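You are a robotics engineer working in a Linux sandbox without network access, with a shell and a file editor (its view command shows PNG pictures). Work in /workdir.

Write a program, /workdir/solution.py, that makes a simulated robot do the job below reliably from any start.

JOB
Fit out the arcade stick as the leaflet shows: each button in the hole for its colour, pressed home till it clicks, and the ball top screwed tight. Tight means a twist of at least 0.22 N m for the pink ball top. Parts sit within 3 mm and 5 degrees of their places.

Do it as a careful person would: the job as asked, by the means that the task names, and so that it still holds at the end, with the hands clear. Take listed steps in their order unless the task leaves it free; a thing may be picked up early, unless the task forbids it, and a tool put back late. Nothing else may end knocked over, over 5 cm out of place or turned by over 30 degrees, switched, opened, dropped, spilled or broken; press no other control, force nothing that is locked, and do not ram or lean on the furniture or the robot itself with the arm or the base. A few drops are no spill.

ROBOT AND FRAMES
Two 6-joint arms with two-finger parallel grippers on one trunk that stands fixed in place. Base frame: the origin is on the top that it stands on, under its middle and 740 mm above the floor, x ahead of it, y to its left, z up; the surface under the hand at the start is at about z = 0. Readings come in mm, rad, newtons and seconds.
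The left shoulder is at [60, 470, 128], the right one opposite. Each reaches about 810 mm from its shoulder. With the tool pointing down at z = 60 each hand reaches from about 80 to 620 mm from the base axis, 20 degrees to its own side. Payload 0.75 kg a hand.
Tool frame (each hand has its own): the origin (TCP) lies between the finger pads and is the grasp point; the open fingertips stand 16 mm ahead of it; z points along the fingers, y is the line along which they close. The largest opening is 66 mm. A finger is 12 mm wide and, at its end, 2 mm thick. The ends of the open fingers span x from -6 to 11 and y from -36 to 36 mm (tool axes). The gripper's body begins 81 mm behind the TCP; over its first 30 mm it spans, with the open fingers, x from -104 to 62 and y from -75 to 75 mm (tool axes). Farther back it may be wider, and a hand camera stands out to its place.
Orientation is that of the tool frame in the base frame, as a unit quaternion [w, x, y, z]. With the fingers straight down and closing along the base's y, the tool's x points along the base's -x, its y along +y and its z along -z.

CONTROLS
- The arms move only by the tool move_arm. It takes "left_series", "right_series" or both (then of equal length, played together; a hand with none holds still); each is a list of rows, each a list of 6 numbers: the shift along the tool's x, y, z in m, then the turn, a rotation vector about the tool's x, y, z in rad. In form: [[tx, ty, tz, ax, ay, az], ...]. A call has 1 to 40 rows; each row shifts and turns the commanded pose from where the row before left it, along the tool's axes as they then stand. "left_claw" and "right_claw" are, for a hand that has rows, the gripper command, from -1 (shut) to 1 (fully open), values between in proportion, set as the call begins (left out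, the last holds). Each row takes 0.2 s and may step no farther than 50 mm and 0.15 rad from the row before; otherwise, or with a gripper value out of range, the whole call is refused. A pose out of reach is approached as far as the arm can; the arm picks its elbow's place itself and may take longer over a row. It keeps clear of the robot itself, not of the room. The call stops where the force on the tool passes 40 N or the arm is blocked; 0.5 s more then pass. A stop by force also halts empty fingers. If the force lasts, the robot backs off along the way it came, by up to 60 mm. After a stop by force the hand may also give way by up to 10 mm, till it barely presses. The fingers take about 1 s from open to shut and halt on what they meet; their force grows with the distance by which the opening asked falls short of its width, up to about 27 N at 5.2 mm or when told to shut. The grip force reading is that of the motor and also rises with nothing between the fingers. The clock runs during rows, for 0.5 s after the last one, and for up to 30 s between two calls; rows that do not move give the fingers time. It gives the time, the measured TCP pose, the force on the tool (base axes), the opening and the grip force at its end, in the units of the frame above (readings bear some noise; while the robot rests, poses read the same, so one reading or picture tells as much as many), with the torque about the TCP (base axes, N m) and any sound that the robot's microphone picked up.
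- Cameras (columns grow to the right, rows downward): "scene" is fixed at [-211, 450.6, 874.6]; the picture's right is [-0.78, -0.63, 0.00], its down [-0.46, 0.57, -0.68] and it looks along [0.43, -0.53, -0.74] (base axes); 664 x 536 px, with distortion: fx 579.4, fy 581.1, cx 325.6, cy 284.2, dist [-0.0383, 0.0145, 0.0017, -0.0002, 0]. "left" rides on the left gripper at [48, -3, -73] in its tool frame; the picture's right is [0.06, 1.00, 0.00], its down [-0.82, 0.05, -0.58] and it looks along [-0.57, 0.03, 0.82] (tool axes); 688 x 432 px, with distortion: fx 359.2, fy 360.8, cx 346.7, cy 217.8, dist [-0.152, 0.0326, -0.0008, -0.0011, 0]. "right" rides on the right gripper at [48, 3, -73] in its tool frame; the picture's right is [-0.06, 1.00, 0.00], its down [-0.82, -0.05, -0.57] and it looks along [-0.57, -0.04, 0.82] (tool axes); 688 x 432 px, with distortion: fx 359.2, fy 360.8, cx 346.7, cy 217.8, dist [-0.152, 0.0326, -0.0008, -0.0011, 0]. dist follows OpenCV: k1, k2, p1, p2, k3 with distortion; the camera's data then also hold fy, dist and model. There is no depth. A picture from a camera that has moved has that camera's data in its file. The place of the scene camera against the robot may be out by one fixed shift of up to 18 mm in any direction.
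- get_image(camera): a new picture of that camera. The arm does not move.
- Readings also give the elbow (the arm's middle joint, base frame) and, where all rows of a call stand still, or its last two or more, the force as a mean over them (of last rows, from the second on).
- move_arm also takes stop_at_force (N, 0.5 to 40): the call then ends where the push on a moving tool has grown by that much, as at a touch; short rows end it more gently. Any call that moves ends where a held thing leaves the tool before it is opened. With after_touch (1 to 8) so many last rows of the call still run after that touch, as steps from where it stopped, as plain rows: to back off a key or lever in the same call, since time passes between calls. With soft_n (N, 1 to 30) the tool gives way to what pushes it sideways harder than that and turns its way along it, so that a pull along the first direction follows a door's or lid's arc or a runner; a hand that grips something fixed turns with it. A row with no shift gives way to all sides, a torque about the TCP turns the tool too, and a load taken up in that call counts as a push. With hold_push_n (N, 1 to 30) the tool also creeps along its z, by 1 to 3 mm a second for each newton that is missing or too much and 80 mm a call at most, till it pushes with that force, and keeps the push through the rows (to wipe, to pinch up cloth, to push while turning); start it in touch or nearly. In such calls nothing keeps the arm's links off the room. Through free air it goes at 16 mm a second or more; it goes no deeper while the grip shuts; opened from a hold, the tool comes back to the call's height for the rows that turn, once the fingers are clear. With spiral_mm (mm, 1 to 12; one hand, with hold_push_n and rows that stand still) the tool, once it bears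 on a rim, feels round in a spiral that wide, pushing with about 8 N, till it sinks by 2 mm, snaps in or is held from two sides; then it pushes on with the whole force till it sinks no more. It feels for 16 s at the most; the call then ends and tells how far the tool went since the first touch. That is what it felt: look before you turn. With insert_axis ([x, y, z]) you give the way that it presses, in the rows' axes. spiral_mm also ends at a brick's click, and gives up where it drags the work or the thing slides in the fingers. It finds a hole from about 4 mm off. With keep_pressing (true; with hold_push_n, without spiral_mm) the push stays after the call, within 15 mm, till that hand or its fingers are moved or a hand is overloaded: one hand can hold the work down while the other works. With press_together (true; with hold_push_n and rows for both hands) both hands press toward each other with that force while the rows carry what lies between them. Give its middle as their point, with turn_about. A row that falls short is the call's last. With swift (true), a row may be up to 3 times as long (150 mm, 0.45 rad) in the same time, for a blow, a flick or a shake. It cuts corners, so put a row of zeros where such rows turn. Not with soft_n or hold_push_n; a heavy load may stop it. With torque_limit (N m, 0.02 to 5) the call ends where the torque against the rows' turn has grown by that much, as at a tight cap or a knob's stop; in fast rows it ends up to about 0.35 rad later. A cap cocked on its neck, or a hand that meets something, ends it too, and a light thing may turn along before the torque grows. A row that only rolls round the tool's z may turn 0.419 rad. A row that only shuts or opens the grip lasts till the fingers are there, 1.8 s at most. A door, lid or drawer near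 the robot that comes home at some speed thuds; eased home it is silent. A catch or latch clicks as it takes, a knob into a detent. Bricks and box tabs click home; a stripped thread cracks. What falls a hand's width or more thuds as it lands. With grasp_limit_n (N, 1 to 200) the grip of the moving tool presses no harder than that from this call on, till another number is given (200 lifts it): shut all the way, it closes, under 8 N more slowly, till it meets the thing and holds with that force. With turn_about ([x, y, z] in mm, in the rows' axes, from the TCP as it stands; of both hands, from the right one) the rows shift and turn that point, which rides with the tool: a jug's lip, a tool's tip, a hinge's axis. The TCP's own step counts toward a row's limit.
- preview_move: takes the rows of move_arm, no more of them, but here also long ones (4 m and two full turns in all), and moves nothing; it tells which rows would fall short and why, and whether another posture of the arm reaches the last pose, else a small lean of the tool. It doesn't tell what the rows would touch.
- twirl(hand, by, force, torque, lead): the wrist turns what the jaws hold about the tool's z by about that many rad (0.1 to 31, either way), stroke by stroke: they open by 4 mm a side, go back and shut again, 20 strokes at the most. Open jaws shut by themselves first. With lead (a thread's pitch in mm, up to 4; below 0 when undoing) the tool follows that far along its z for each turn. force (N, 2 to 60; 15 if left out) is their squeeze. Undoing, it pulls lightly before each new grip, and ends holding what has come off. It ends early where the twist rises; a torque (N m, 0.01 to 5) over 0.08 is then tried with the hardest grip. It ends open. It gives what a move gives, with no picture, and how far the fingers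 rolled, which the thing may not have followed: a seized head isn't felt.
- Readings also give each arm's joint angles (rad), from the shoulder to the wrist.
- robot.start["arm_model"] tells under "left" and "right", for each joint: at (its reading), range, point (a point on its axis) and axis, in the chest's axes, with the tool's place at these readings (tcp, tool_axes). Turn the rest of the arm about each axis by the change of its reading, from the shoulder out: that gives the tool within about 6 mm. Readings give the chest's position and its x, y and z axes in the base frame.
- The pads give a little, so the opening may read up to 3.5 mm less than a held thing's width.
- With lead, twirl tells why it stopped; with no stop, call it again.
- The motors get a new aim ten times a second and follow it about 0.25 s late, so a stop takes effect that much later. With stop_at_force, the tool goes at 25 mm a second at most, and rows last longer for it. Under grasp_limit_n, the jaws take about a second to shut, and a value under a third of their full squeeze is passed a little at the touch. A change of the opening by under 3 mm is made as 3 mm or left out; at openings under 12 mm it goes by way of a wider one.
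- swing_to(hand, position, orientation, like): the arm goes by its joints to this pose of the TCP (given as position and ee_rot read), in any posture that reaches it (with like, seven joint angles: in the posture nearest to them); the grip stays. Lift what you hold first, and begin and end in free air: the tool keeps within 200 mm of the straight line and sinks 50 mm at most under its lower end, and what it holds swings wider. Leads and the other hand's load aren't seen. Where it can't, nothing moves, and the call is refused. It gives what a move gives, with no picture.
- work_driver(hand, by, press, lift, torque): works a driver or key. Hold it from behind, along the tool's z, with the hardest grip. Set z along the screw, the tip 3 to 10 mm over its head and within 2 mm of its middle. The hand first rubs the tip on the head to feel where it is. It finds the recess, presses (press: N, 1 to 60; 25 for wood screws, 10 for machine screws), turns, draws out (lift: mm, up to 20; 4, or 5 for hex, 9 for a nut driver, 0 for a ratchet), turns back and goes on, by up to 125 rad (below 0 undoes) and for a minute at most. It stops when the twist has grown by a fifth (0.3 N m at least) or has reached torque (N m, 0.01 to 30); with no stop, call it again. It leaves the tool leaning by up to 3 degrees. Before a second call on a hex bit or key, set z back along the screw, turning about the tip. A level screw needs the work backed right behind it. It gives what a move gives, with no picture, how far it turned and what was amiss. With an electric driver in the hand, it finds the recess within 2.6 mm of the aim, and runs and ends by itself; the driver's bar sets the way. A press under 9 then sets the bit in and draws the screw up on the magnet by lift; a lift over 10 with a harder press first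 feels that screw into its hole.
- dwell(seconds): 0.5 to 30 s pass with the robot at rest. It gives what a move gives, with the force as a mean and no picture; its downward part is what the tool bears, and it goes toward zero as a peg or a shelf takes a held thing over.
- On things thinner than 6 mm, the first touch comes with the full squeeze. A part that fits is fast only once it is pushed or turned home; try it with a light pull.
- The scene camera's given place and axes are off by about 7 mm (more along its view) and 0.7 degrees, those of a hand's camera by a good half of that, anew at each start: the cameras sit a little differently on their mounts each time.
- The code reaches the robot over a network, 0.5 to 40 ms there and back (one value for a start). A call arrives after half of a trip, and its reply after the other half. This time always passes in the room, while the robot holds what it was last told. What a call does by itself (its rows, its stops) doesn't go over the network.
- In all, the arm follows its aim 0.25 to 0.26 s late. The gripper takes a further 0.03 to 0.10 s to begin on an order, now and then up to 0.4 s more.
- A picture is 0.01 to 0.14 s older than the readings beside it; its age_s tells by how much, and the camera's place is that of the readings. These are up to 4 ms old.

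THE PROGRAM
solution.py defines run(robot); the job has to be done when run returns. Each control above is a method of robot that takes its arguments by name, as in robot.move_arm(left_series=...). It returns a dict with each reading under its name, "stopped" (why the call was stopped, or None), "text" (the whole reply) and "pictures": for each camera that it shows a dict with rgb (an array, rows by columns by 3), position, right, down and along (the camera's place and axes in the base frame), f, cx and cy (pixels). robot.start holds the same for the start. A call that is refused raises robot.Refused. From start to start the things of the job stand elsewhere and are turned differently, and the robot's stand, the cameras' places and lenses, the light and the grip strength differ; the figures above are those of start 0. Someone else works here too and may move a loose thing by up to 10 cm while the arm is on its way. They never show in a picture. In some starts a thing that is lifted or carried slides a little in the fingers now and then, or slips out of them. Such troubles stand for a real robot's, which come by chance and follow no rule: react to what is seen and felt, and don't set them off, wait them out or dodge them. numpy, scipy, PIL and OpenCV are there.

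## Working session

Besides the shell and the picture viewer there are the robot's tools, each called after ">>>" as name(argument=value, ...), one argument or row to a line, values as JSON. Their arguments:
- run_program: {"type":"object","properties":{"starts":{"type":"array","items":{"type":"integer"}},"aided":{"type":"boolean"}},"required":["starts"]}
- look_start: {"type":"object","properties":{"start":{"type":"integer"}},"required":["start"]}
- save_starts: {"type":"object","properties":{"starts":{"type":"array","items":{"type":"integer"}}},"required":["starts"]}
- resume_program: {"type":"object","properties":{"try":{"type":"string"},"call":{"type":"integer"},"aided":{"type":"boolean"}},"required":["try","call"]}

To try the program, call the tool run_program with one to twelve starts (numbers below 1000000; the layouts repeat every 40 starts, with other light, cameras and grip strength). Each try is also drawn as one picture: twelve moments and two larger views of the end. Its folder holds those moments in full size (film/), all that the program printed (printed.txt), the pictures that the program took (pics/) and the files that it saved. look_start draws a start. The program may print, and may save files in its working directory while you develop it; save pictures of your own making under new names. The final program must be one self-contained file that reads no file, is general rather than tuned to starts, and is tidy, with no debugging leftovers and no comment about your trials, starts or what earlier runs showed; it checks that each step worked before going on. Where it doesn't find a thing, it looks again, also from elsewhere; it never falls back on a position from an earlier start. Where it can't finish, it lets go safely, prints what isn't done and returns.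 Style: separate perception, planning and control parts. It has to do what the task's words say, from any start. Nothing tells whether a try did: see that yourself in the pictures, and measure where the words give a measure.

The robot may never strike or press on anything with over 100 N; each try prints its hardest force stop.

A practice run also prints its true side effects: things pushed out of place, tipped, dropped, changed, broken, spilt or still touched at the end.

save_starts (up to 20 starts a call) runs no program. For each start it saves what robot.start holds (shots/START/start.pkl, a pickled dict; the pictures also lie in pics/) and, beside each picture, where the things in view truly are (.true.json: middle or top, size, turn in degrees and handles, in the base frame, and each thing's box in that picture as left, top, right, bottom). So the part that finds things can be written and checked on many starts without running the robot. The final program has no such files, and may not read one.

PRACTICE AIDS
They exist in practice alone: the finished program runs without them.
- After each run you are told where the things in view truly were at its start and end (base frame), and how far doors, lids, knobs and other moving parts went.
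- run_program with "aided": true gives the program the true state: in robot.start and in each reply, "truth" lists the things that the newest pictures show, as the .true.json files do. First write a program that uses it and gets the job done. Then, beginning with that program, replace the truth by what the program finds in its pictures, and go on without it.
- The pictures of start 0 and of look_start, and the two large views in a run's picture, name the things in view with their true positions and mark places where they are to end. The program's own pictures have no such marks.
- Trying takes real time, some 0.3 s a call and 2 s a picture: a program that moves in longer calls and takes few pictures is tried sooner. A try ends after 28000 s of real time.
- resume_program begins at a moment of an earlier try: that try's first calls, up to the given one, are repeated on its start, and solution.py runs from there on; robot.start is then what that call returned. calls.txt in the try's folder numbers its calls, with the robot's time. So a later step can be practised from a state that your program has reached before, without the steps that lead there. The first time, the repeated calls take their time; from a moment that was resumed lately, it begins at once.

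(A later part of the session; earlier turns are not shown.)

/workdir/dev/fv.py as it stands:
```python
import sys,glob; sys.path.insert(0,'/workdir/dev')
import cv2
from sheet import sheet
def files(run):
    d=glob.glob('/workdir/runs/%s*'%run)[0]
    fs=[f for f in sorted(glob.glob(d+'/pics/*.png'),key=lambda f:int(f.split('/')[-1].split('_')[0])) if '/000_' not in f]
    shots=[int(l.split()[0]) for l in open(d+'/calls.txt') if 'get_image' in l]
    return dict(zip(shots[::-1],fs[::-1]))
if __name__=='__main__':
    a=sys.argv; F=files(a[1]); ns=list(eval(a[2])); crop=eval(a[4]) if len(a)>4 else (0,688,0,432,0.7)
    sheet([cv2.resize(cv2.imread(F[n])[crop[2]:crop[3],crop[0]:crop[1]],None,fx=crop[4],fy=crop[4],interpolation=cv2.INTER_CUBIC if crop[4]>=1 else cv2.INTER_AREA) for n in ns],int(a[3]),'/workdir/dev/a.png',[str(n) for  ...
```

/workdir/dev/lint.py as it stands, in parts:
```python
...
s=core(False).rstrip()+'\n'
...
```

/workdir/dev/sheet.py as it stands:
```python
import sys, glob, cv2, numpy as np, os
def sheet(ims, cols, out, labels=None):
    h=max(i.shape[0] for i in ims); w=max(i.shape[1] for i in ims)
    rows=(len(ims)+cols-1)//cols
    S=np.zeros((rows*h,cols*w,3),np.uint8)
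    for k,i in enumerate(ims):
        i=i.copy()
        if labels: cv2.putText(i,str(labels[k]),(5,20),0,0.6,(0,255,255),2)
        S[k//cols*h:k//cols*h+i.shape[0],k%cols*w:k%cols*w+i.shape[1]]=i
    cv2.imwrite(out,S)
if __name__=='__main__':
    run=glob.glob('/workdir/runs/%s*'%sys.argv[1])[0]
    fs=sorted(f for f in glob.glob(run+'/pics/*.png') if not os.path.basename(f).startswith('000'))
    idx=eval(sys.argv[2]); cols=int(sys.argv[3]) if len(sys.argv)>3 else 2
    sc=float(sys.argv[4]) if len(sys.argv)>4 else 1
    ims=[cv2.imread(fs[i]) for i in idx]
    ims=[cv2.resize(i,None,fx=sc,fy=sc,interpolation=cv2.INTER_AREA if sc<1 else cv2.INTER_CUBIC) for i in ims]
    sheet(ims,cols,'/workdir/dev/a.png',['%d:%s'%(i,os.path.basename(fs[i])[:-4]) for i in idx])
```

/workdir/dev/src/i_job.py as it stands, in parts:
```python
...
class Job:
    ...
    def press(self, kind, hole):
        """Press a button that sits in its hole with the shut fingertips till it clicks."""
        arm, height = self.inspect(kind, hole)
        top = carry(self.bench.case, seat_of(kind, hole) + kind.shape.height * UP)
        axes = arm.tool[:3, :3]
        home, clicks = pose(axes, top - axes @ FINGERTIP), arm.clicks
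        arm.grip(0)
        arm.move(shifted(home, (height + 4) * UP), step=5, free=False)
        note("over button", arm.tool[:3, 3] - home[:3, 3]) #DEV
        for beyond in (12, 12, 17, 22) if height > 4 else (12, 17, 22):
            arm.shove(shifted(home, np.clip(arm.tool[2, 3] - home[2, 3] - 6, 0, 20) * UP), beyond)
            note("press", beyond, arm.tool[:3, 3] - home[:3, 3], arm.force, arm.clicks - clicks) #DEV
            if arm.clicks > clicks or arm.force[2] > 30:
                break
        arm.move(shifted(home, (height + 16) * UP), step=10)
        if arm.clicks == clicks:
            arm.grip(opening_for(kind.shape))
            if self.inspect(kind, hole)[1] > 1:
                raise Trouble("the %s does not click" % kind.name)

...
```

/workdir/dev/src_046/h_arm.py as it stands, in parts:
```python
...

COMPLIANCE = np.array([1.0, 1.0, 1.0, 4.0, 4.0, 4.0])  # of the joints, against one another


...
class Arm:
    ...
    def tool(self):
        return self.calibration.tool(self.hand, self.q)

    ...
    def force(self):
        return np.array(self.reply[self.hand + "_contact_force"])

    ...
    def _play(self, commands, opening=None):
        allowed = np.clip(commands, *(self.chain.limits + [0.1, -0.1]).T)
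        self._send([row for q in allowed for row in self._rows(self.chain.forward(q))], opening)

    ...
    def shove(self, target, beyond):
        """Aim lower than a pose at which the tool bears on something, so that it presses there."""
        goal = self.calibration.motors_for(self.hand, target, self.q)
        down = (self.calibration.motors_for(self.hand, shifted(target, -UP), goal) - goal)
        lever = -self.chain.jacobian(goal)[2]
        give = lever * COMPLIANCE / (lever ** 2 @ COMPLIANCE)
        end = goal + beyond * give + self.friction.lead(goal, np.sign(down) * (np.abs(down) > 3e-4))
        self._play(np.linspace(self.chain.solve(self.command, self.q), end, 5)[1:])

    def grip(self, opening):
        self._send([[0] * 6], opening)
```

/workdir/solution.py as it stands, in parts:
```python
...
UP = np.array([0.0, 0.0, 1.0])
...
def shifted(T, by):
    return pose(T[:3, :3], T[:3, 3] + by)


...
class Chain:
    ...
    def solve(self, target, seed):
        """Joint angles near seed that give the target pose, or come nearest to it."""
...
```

View /workdir/runs/050_start276/film.png

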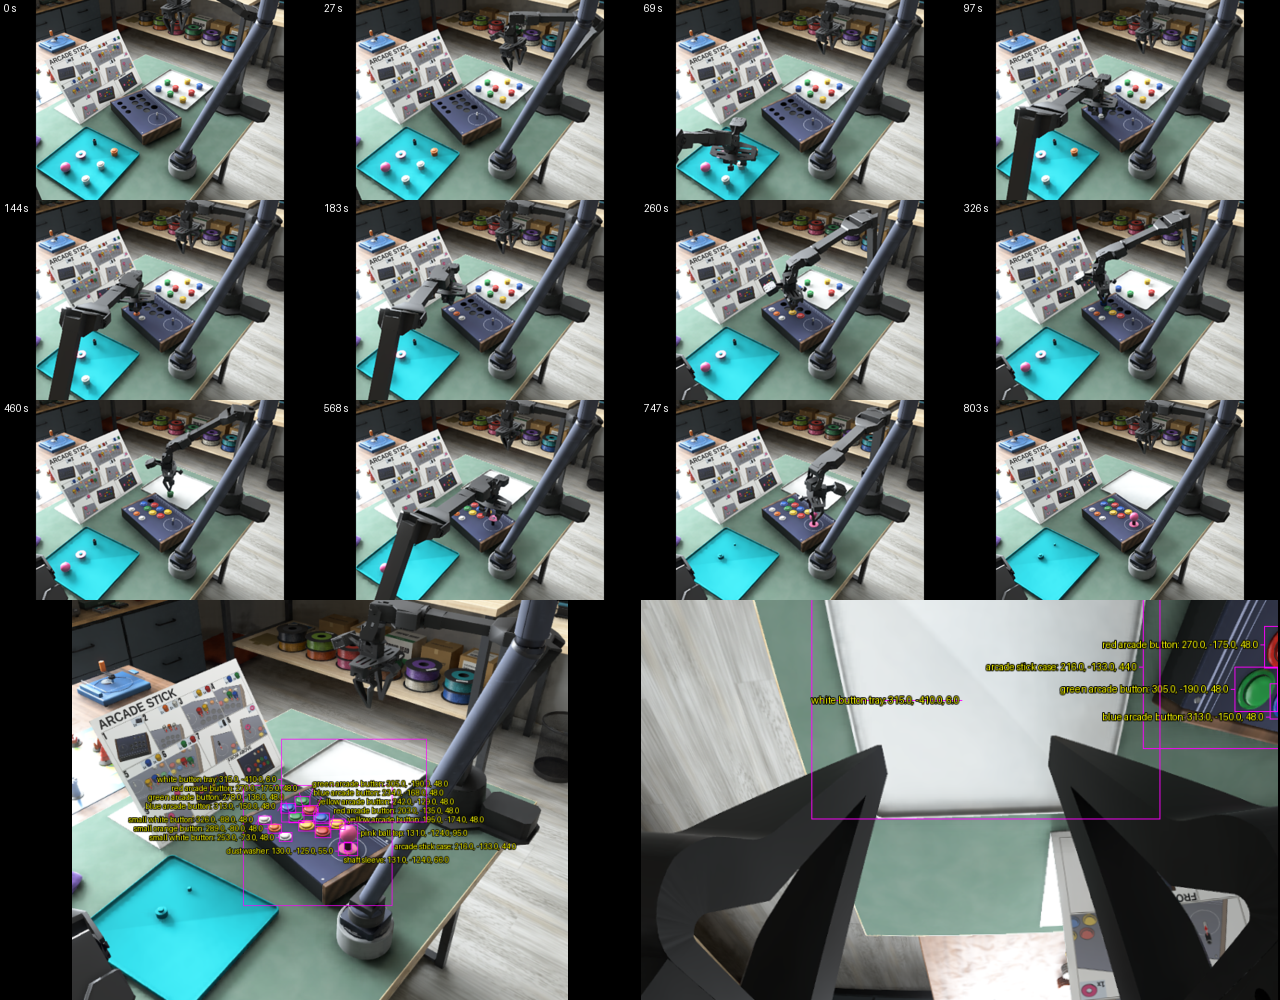

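```bash
cd /workdir && python3 - <<'E'
import sys,json,glob,os
sys.path.insert(0,'dev')
import numpy as np
from fv import files
for run in ['050_start266','050_start271','050_start275']:
    F=files(run); out=[]
    for n in sorted(F):
        j=json.load(open(F[n][:-4]+'.json')); p=np.round(j['position']).astype(int)
        hand=os.path.basename(F[n]).split('_')[1][0]
        if (run!='050_start275' and hand=='r' and p[1]<-230 and n>60) or (run=='050_start275' and hand=='l' and n>270):
            out.append(f"{n}{hand}{p.tolist()}".replace(' ',''))
    print(run,' '.join(out)); print()
E
```

```text
050_start266 114r[185,-376,139] 137r[256,-430,139] 160r[329,-368,138] 165r[262,-303,139] 185r[180,-432,138] 205r[192,-312,139] 229r[336,-298,139] 250r[259,-369,139] 274r[375,-327,139]

050_start271 121r[249,-386,138] 141r[250,-443,140] 161r[253,-324,139] 181r[171,-447,139] 187r[330,-314,138] 208r[186,-324,140] 228r[131,-254,291] 230r[261,-254,290] 232r[218,-466,138] 253r[177,-388,140] 274r[325,-382,138]

050_start275 273l[174,12,189] 275l[173,11,190] 277l[173,11,169] 280l[176,0,190] 282l[174,10,189] 284l[174,10,175] 287l[173,15,187] 289l[174,14,167] 293l[173,16,171] 295l[271,286,124] 299l[173,10,188] 303l[174,9,178] 307l[174,9,167] 309l[173,9,160] 311l[180,94,165] 339l[262,354,132] 345l[171,12,198] 349l[172,11,188] 352l[173,11,188] 354l[221,-1,182] 357l[220,-1,207] 359l[171,-80,211] 368l[173,-79,185] 377l[173,-79,182] 384l[174,-79,182] 393l[174,-78,179] 400l[173,-78,180] 407l[174,-78,179] 415l[174,-78,176] 422l[174,-78,178]
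```

```bash
cd /workdir && python3 - <<'E'
import sys
sys.path.insert(0,'dev')
import cv2
from fv import files
from sheet import sheet
ims=[];labs=[]
for run,ns in [('050_start266',[160,165,274]),('050_start271',[181,187,232]),('050_start275',[299,307,309,311])]:
    F=files(run)
    for n in ns:
        ims.append(cv2.resize(cv2.imread(F[n]),None,fx=.6,fy=.6,interpolation=cv2.INTER_AREA)); labs.append(run[-3:]+':'+str(n))
F=files('050_start275')
for n in sorted(k for k in F if 311<k<339)[:2]:
    ims.append(cv2.resize(cv2.imread(F[n]),None,fx=.6,fy=.6,interpolation=cv2.INTER_AREA)); labs.append('275:'+str(n))
sheet(ims,3,'dev/a.png',labs)
E
```

```text
(no output)
```

View /workdir/dev/a.png

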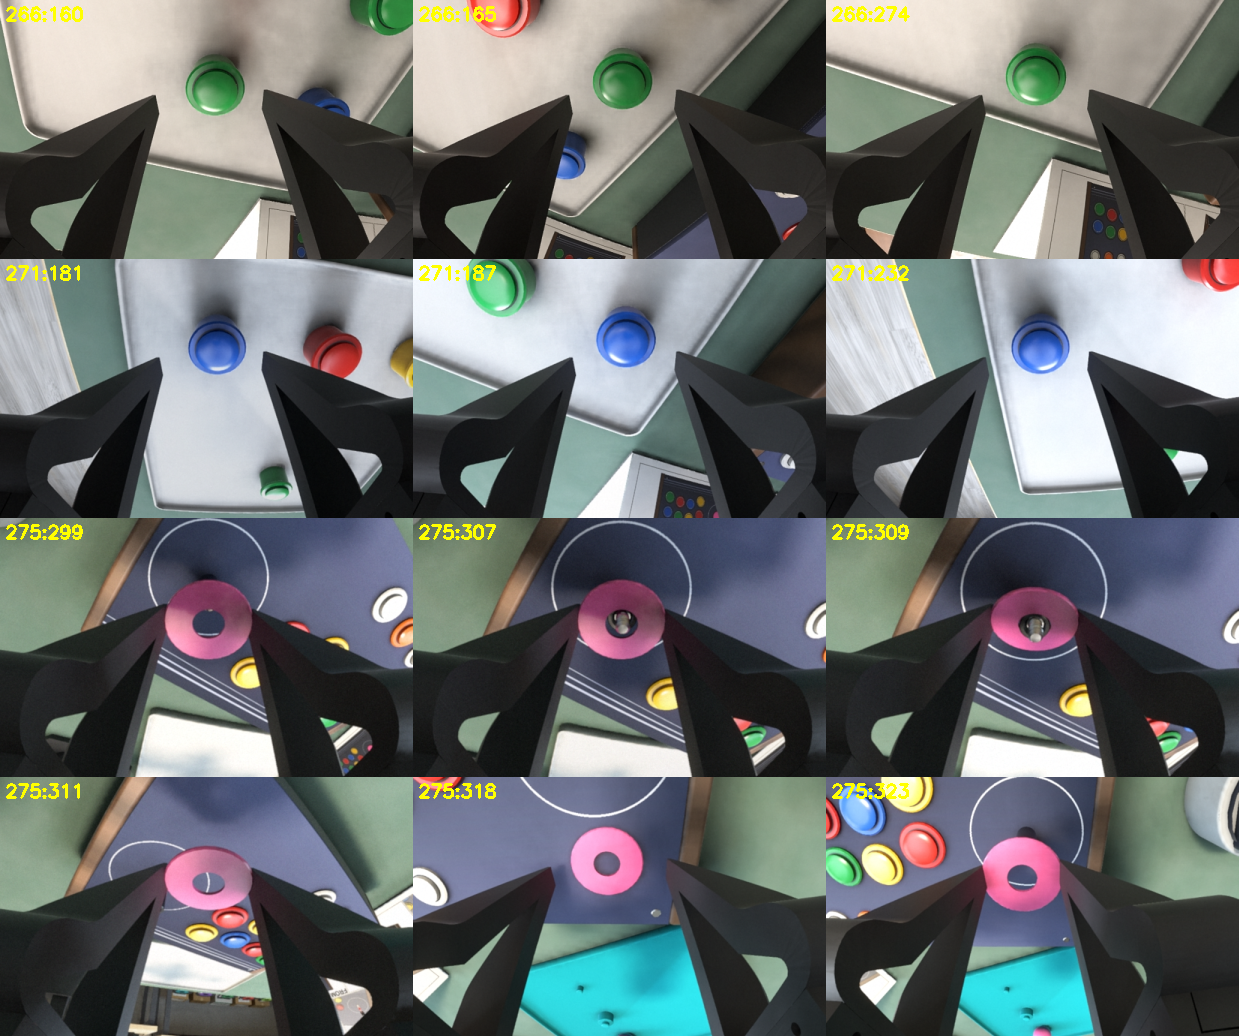

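```bash
cd /workdir && python3 - <<'E'
import sys; sys.path.insert(0,'dev')
p='dev/src/h_arm.py'; s=open(p).read()
old='''        """Aim lower than a pose at which the tool bears on something, so that it presses there."""
'''
new='''        """Aim lower than a pose at which the tool bears on something. Returns whether it pressed hard there."""
'''
assert old in s; s=s.replace(old,new)
old='''        self._play(np.linspace(self.chain.solve(self.command, self.q), end, 5)[1:])
'''
new='''        try:
            self._play(np.linspace(self.chain.solve(self.command, self.q), end, 5)[1:])
        except Stopped:
            return True
        return self.force[2] > HARD_PRESS
'''
assert old in s; s=s.replace(old,new)
old='''COMPLIANCE = np.array([1.0, 1.0, 1.0, 4.0, 4.0, 4.0])  # of the joints, against one another
'''
assert old in s; s=s.replace(old,old+"HARD_PRESS = 30.0  # N\n")
open(p,'w').write(s)
p='dev/src/i_job.py'; s=open(p).read()
old='''            arm.shove(shifted(home, np.clip(arm.tool[2, 3] - home[2, 3] - 6, 0, 20) * UP), beyond)
'''
new='''            hard = arm.shove(shifted(home, np.clip(arm.tool[2, 3] - home[2, 3] - 6, 0, 20) * UP), beyond)
'''
assert old in s; s=s.replace(old,new)
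old="if arm.clicks > clicks or arm.force[2] > 30:"
assert old in s; s=s.replace(old,"if arm.clicks > clicks or hard:")
open(p,'w').write(s)
E
python3 dev/build.py final && python3 dev/lint.py && diff dev/final_050.py solution.py; grep -n "shove(" solution.py; cp solution.py dev/final_052.py
```

```text
2352 lines; long: []
unused ['run']
unknown set()
1527a1528
> HARD_PRESS = 30.0  # N
1790c1791
<         """Aim lower than a pose at which the tool bears on something, so that it presses there."""
---
>         """Aim lower than a pose at which the tool bears on something. Returns whether it pressed hard there."""
1796c1797,1801
<         self._play(np.linspace(self.chain.solve(self.command, self.q), end, 5)[1:])
---
>         try:
>             self._play(np.linspace(self.chain.solve(self.command, self.q), end, 5)[1:])
>         except Stopped:
>             return True
>         return self.force[2] > HARD_PRESS
2196,2197c2201,2202
<             arm.shove(shifted(home, np.clip(arm.tool[2, 3] - home[2, 3] - 6, 0, 20) * UP), beyond)
<             if arm.clicks > clicks or arm.force[2] > 30:
---
>             hard = arm.shove(shifted(home, np.clip(arm.tool[2, 3] - home[2, 3] - 6, 0, 20) * UP), beyond)
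>             if arm.clicks > clicks or hard:
1790:    def shove(self, target, beyond):
2201:            hard = arm.shove(shifted(home, np.clip(arm.tool[2, 3] - home[2, 3] - 6, 0, 20) * UP), beyond)
```

```bash
cd /workdir && grep -n "#" solution.py | cut -c1-170 | head -150
```

```text
18:TABLE_MIDDLE = np.array([280.0, 0.0, 0.0])  # of the space in front of the robot, where searches begin
21:# =====================================================================================
22:# The kit
23:# =====================================================================================
25:# The case's frame lies in the middle of its panel: x from the lever to the buttons, y to the back.
33:NEST = HOLE_PLACES[[4, 5, 8, 9]].mean(axis=0)  # between these four buttons the ball top cannot roll
38:PEG_HEIGHT = 16.0  # the washer waits on a peg
39:BUTTON_DEPTH = 20.0  # of a seated button's foot under the panel
40:SLEEVE_BORE = 4.6  # its radius
41:STEADY_TILT = 0.25  # a part that is let go with less tilt comes to stand
47:    profile: np.ndarray  # radius and height, from the foot's middle round to the top's middle
48:    rim: float  # the height of the widest circle that shows from above
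49:    grip: tuple = ()  # the height at which it is gripped, and x and z of that point in the tool frame
50:    marks: tuple = ()  # radius and height of circles on top that are dark within
51:    dome: float = np.inf  # above this height its outline does not show clearly
52:    creases: tuple = ()  # the corners of the profile that also show inside its outline
53:    spacing: float = 2.5  # of the points along its sides
54:    grey_edges: float = 1.0  # how much a change of brightness counts as its edge, against one of colour
92:# Over its place, a hole's rim or the white ring shows close to a part's outline, so its colour counts for more.
95:# The shapes with what shows of them from the side and from below.
107:    hue: tuple  # the ranges of its colour: hue in degrees, saturation and brightness from 0 to 1
110:    share: float = 0.48  # at least this share of its picture has that colour
111:    outline: float = 0.72  # at least this share of its outline shows
112:    glares: bool = False  # it has a flat top that a lamp can turn white
127:# The leaflet's steps in their order: each part with its hole, or None for the shaft.
149:# =====================================================================================
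150:# Geometry
151:# =====================================================================================
243:        self.sense = np.sign(self.axes[0, 2])  # the two arms are mirror images
297:# =====================================================================================
298:# Perception
299:# =====================================================================================
301:# Where each hand's camera is meant to sit on its tool.
305:# Corners of a finger's outline in the tool frame, y from its inner face.
442:# ---- the robot's own fingers --------------------------------------------------------
502:# ---- the parts ----------------------------------------------------------------------
651:    sure: bool = True  # which way up it is
652:    trusted: bool = False  # it was seen there from several sides, or the robot has put it there
781:# ---- the case -----------------------------------------------------------------------
845:# ---- calibration --------------------------------------------------------------------
961:# ---- the bench ----------------------------------------------------------------------
963:# Parts are looked for in this part of the table: x from, x to, y to either side. The leaflet stands behind it.
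966:FEW_MARKS = 44  # fewer points of the panel than these may not tell whether the case has moved
967:CLEAR_HOLE = 0.25  # the least contrast of the ball top's hole
984:        self.seated = {}  # the kind of button in each filled hole
985:        self.stack = []  # the kinds on the shaft
987:        self.held = dict.fromkeys(HANDS)  # a part with its pose in the tool frame
1213:# =====================================================================================
1214:# Planning
1215:# =====================================================================================
1218:NEAREST = (138.0, 150.0, 187.0, 212.0)  # at each lean, how near to its own shoulder a hand can work
1219:BALL_STRETCH = 0.97  # the share of its length that an arm may use to turn the ball top
1220:FINGERTIP = np.array([3.3, 0.0, 16.0])  # the middle of the shut fingers' end, in the tool frame
1221:MAST = [(0.0, 0.0, 48.0, 130.0), (-25.0, 0.0, 25.0, 900.0)]  # its foot and its pole: x, y, radius and top
1314:    # ---- room
1347:    # ---- reach
1418:    # ---- standing parts up
1470:    # ---- routes
1523:# =====================================================================================
1524:# Control
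1525:# =====================================================================================
1527:COMPLIANCE = np.array([1.0, 1.0, 1.0, 4.0, 4.0, 4.0])  # of the joints, against one another
1528:HARD_PRESS = 30.0  # N
1615:    # ---- readings
1668:    # ---- motion
1807:# =====================================================================================
1808:# The job
1809:# =====================================================================================
1811:HOVER = 2.5  # a part is lined up this far above its seat
1812:TIGHT = 0.22  # N m
1814:WRIST_FRICTION = 0.05  # N m of a twist reading may be lost in the wrist
1826:        self.blocked = []  # tool axes at which the part that is wanted could not be seen or gripped
1827:        self.missed = []  # places at which it seemed to be, but was not found from close by
1828:        self.last_seen = TABLE_MIDDLE  # where the search for a missing part begins
1830:    # ---- getting about
1854:    # ---- looking
1928:    # ---- picking up and setting down
2040:    # ---- standing fallen parts up
2079:    # ---- fitting
2114:        tip = angle_between(T[:3, 2], UP) * (held.kind is DUST_WASHER)  # one side of its hole stays up if it catches
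2156:    # ---- fastening
2268:    # ---- the job
```

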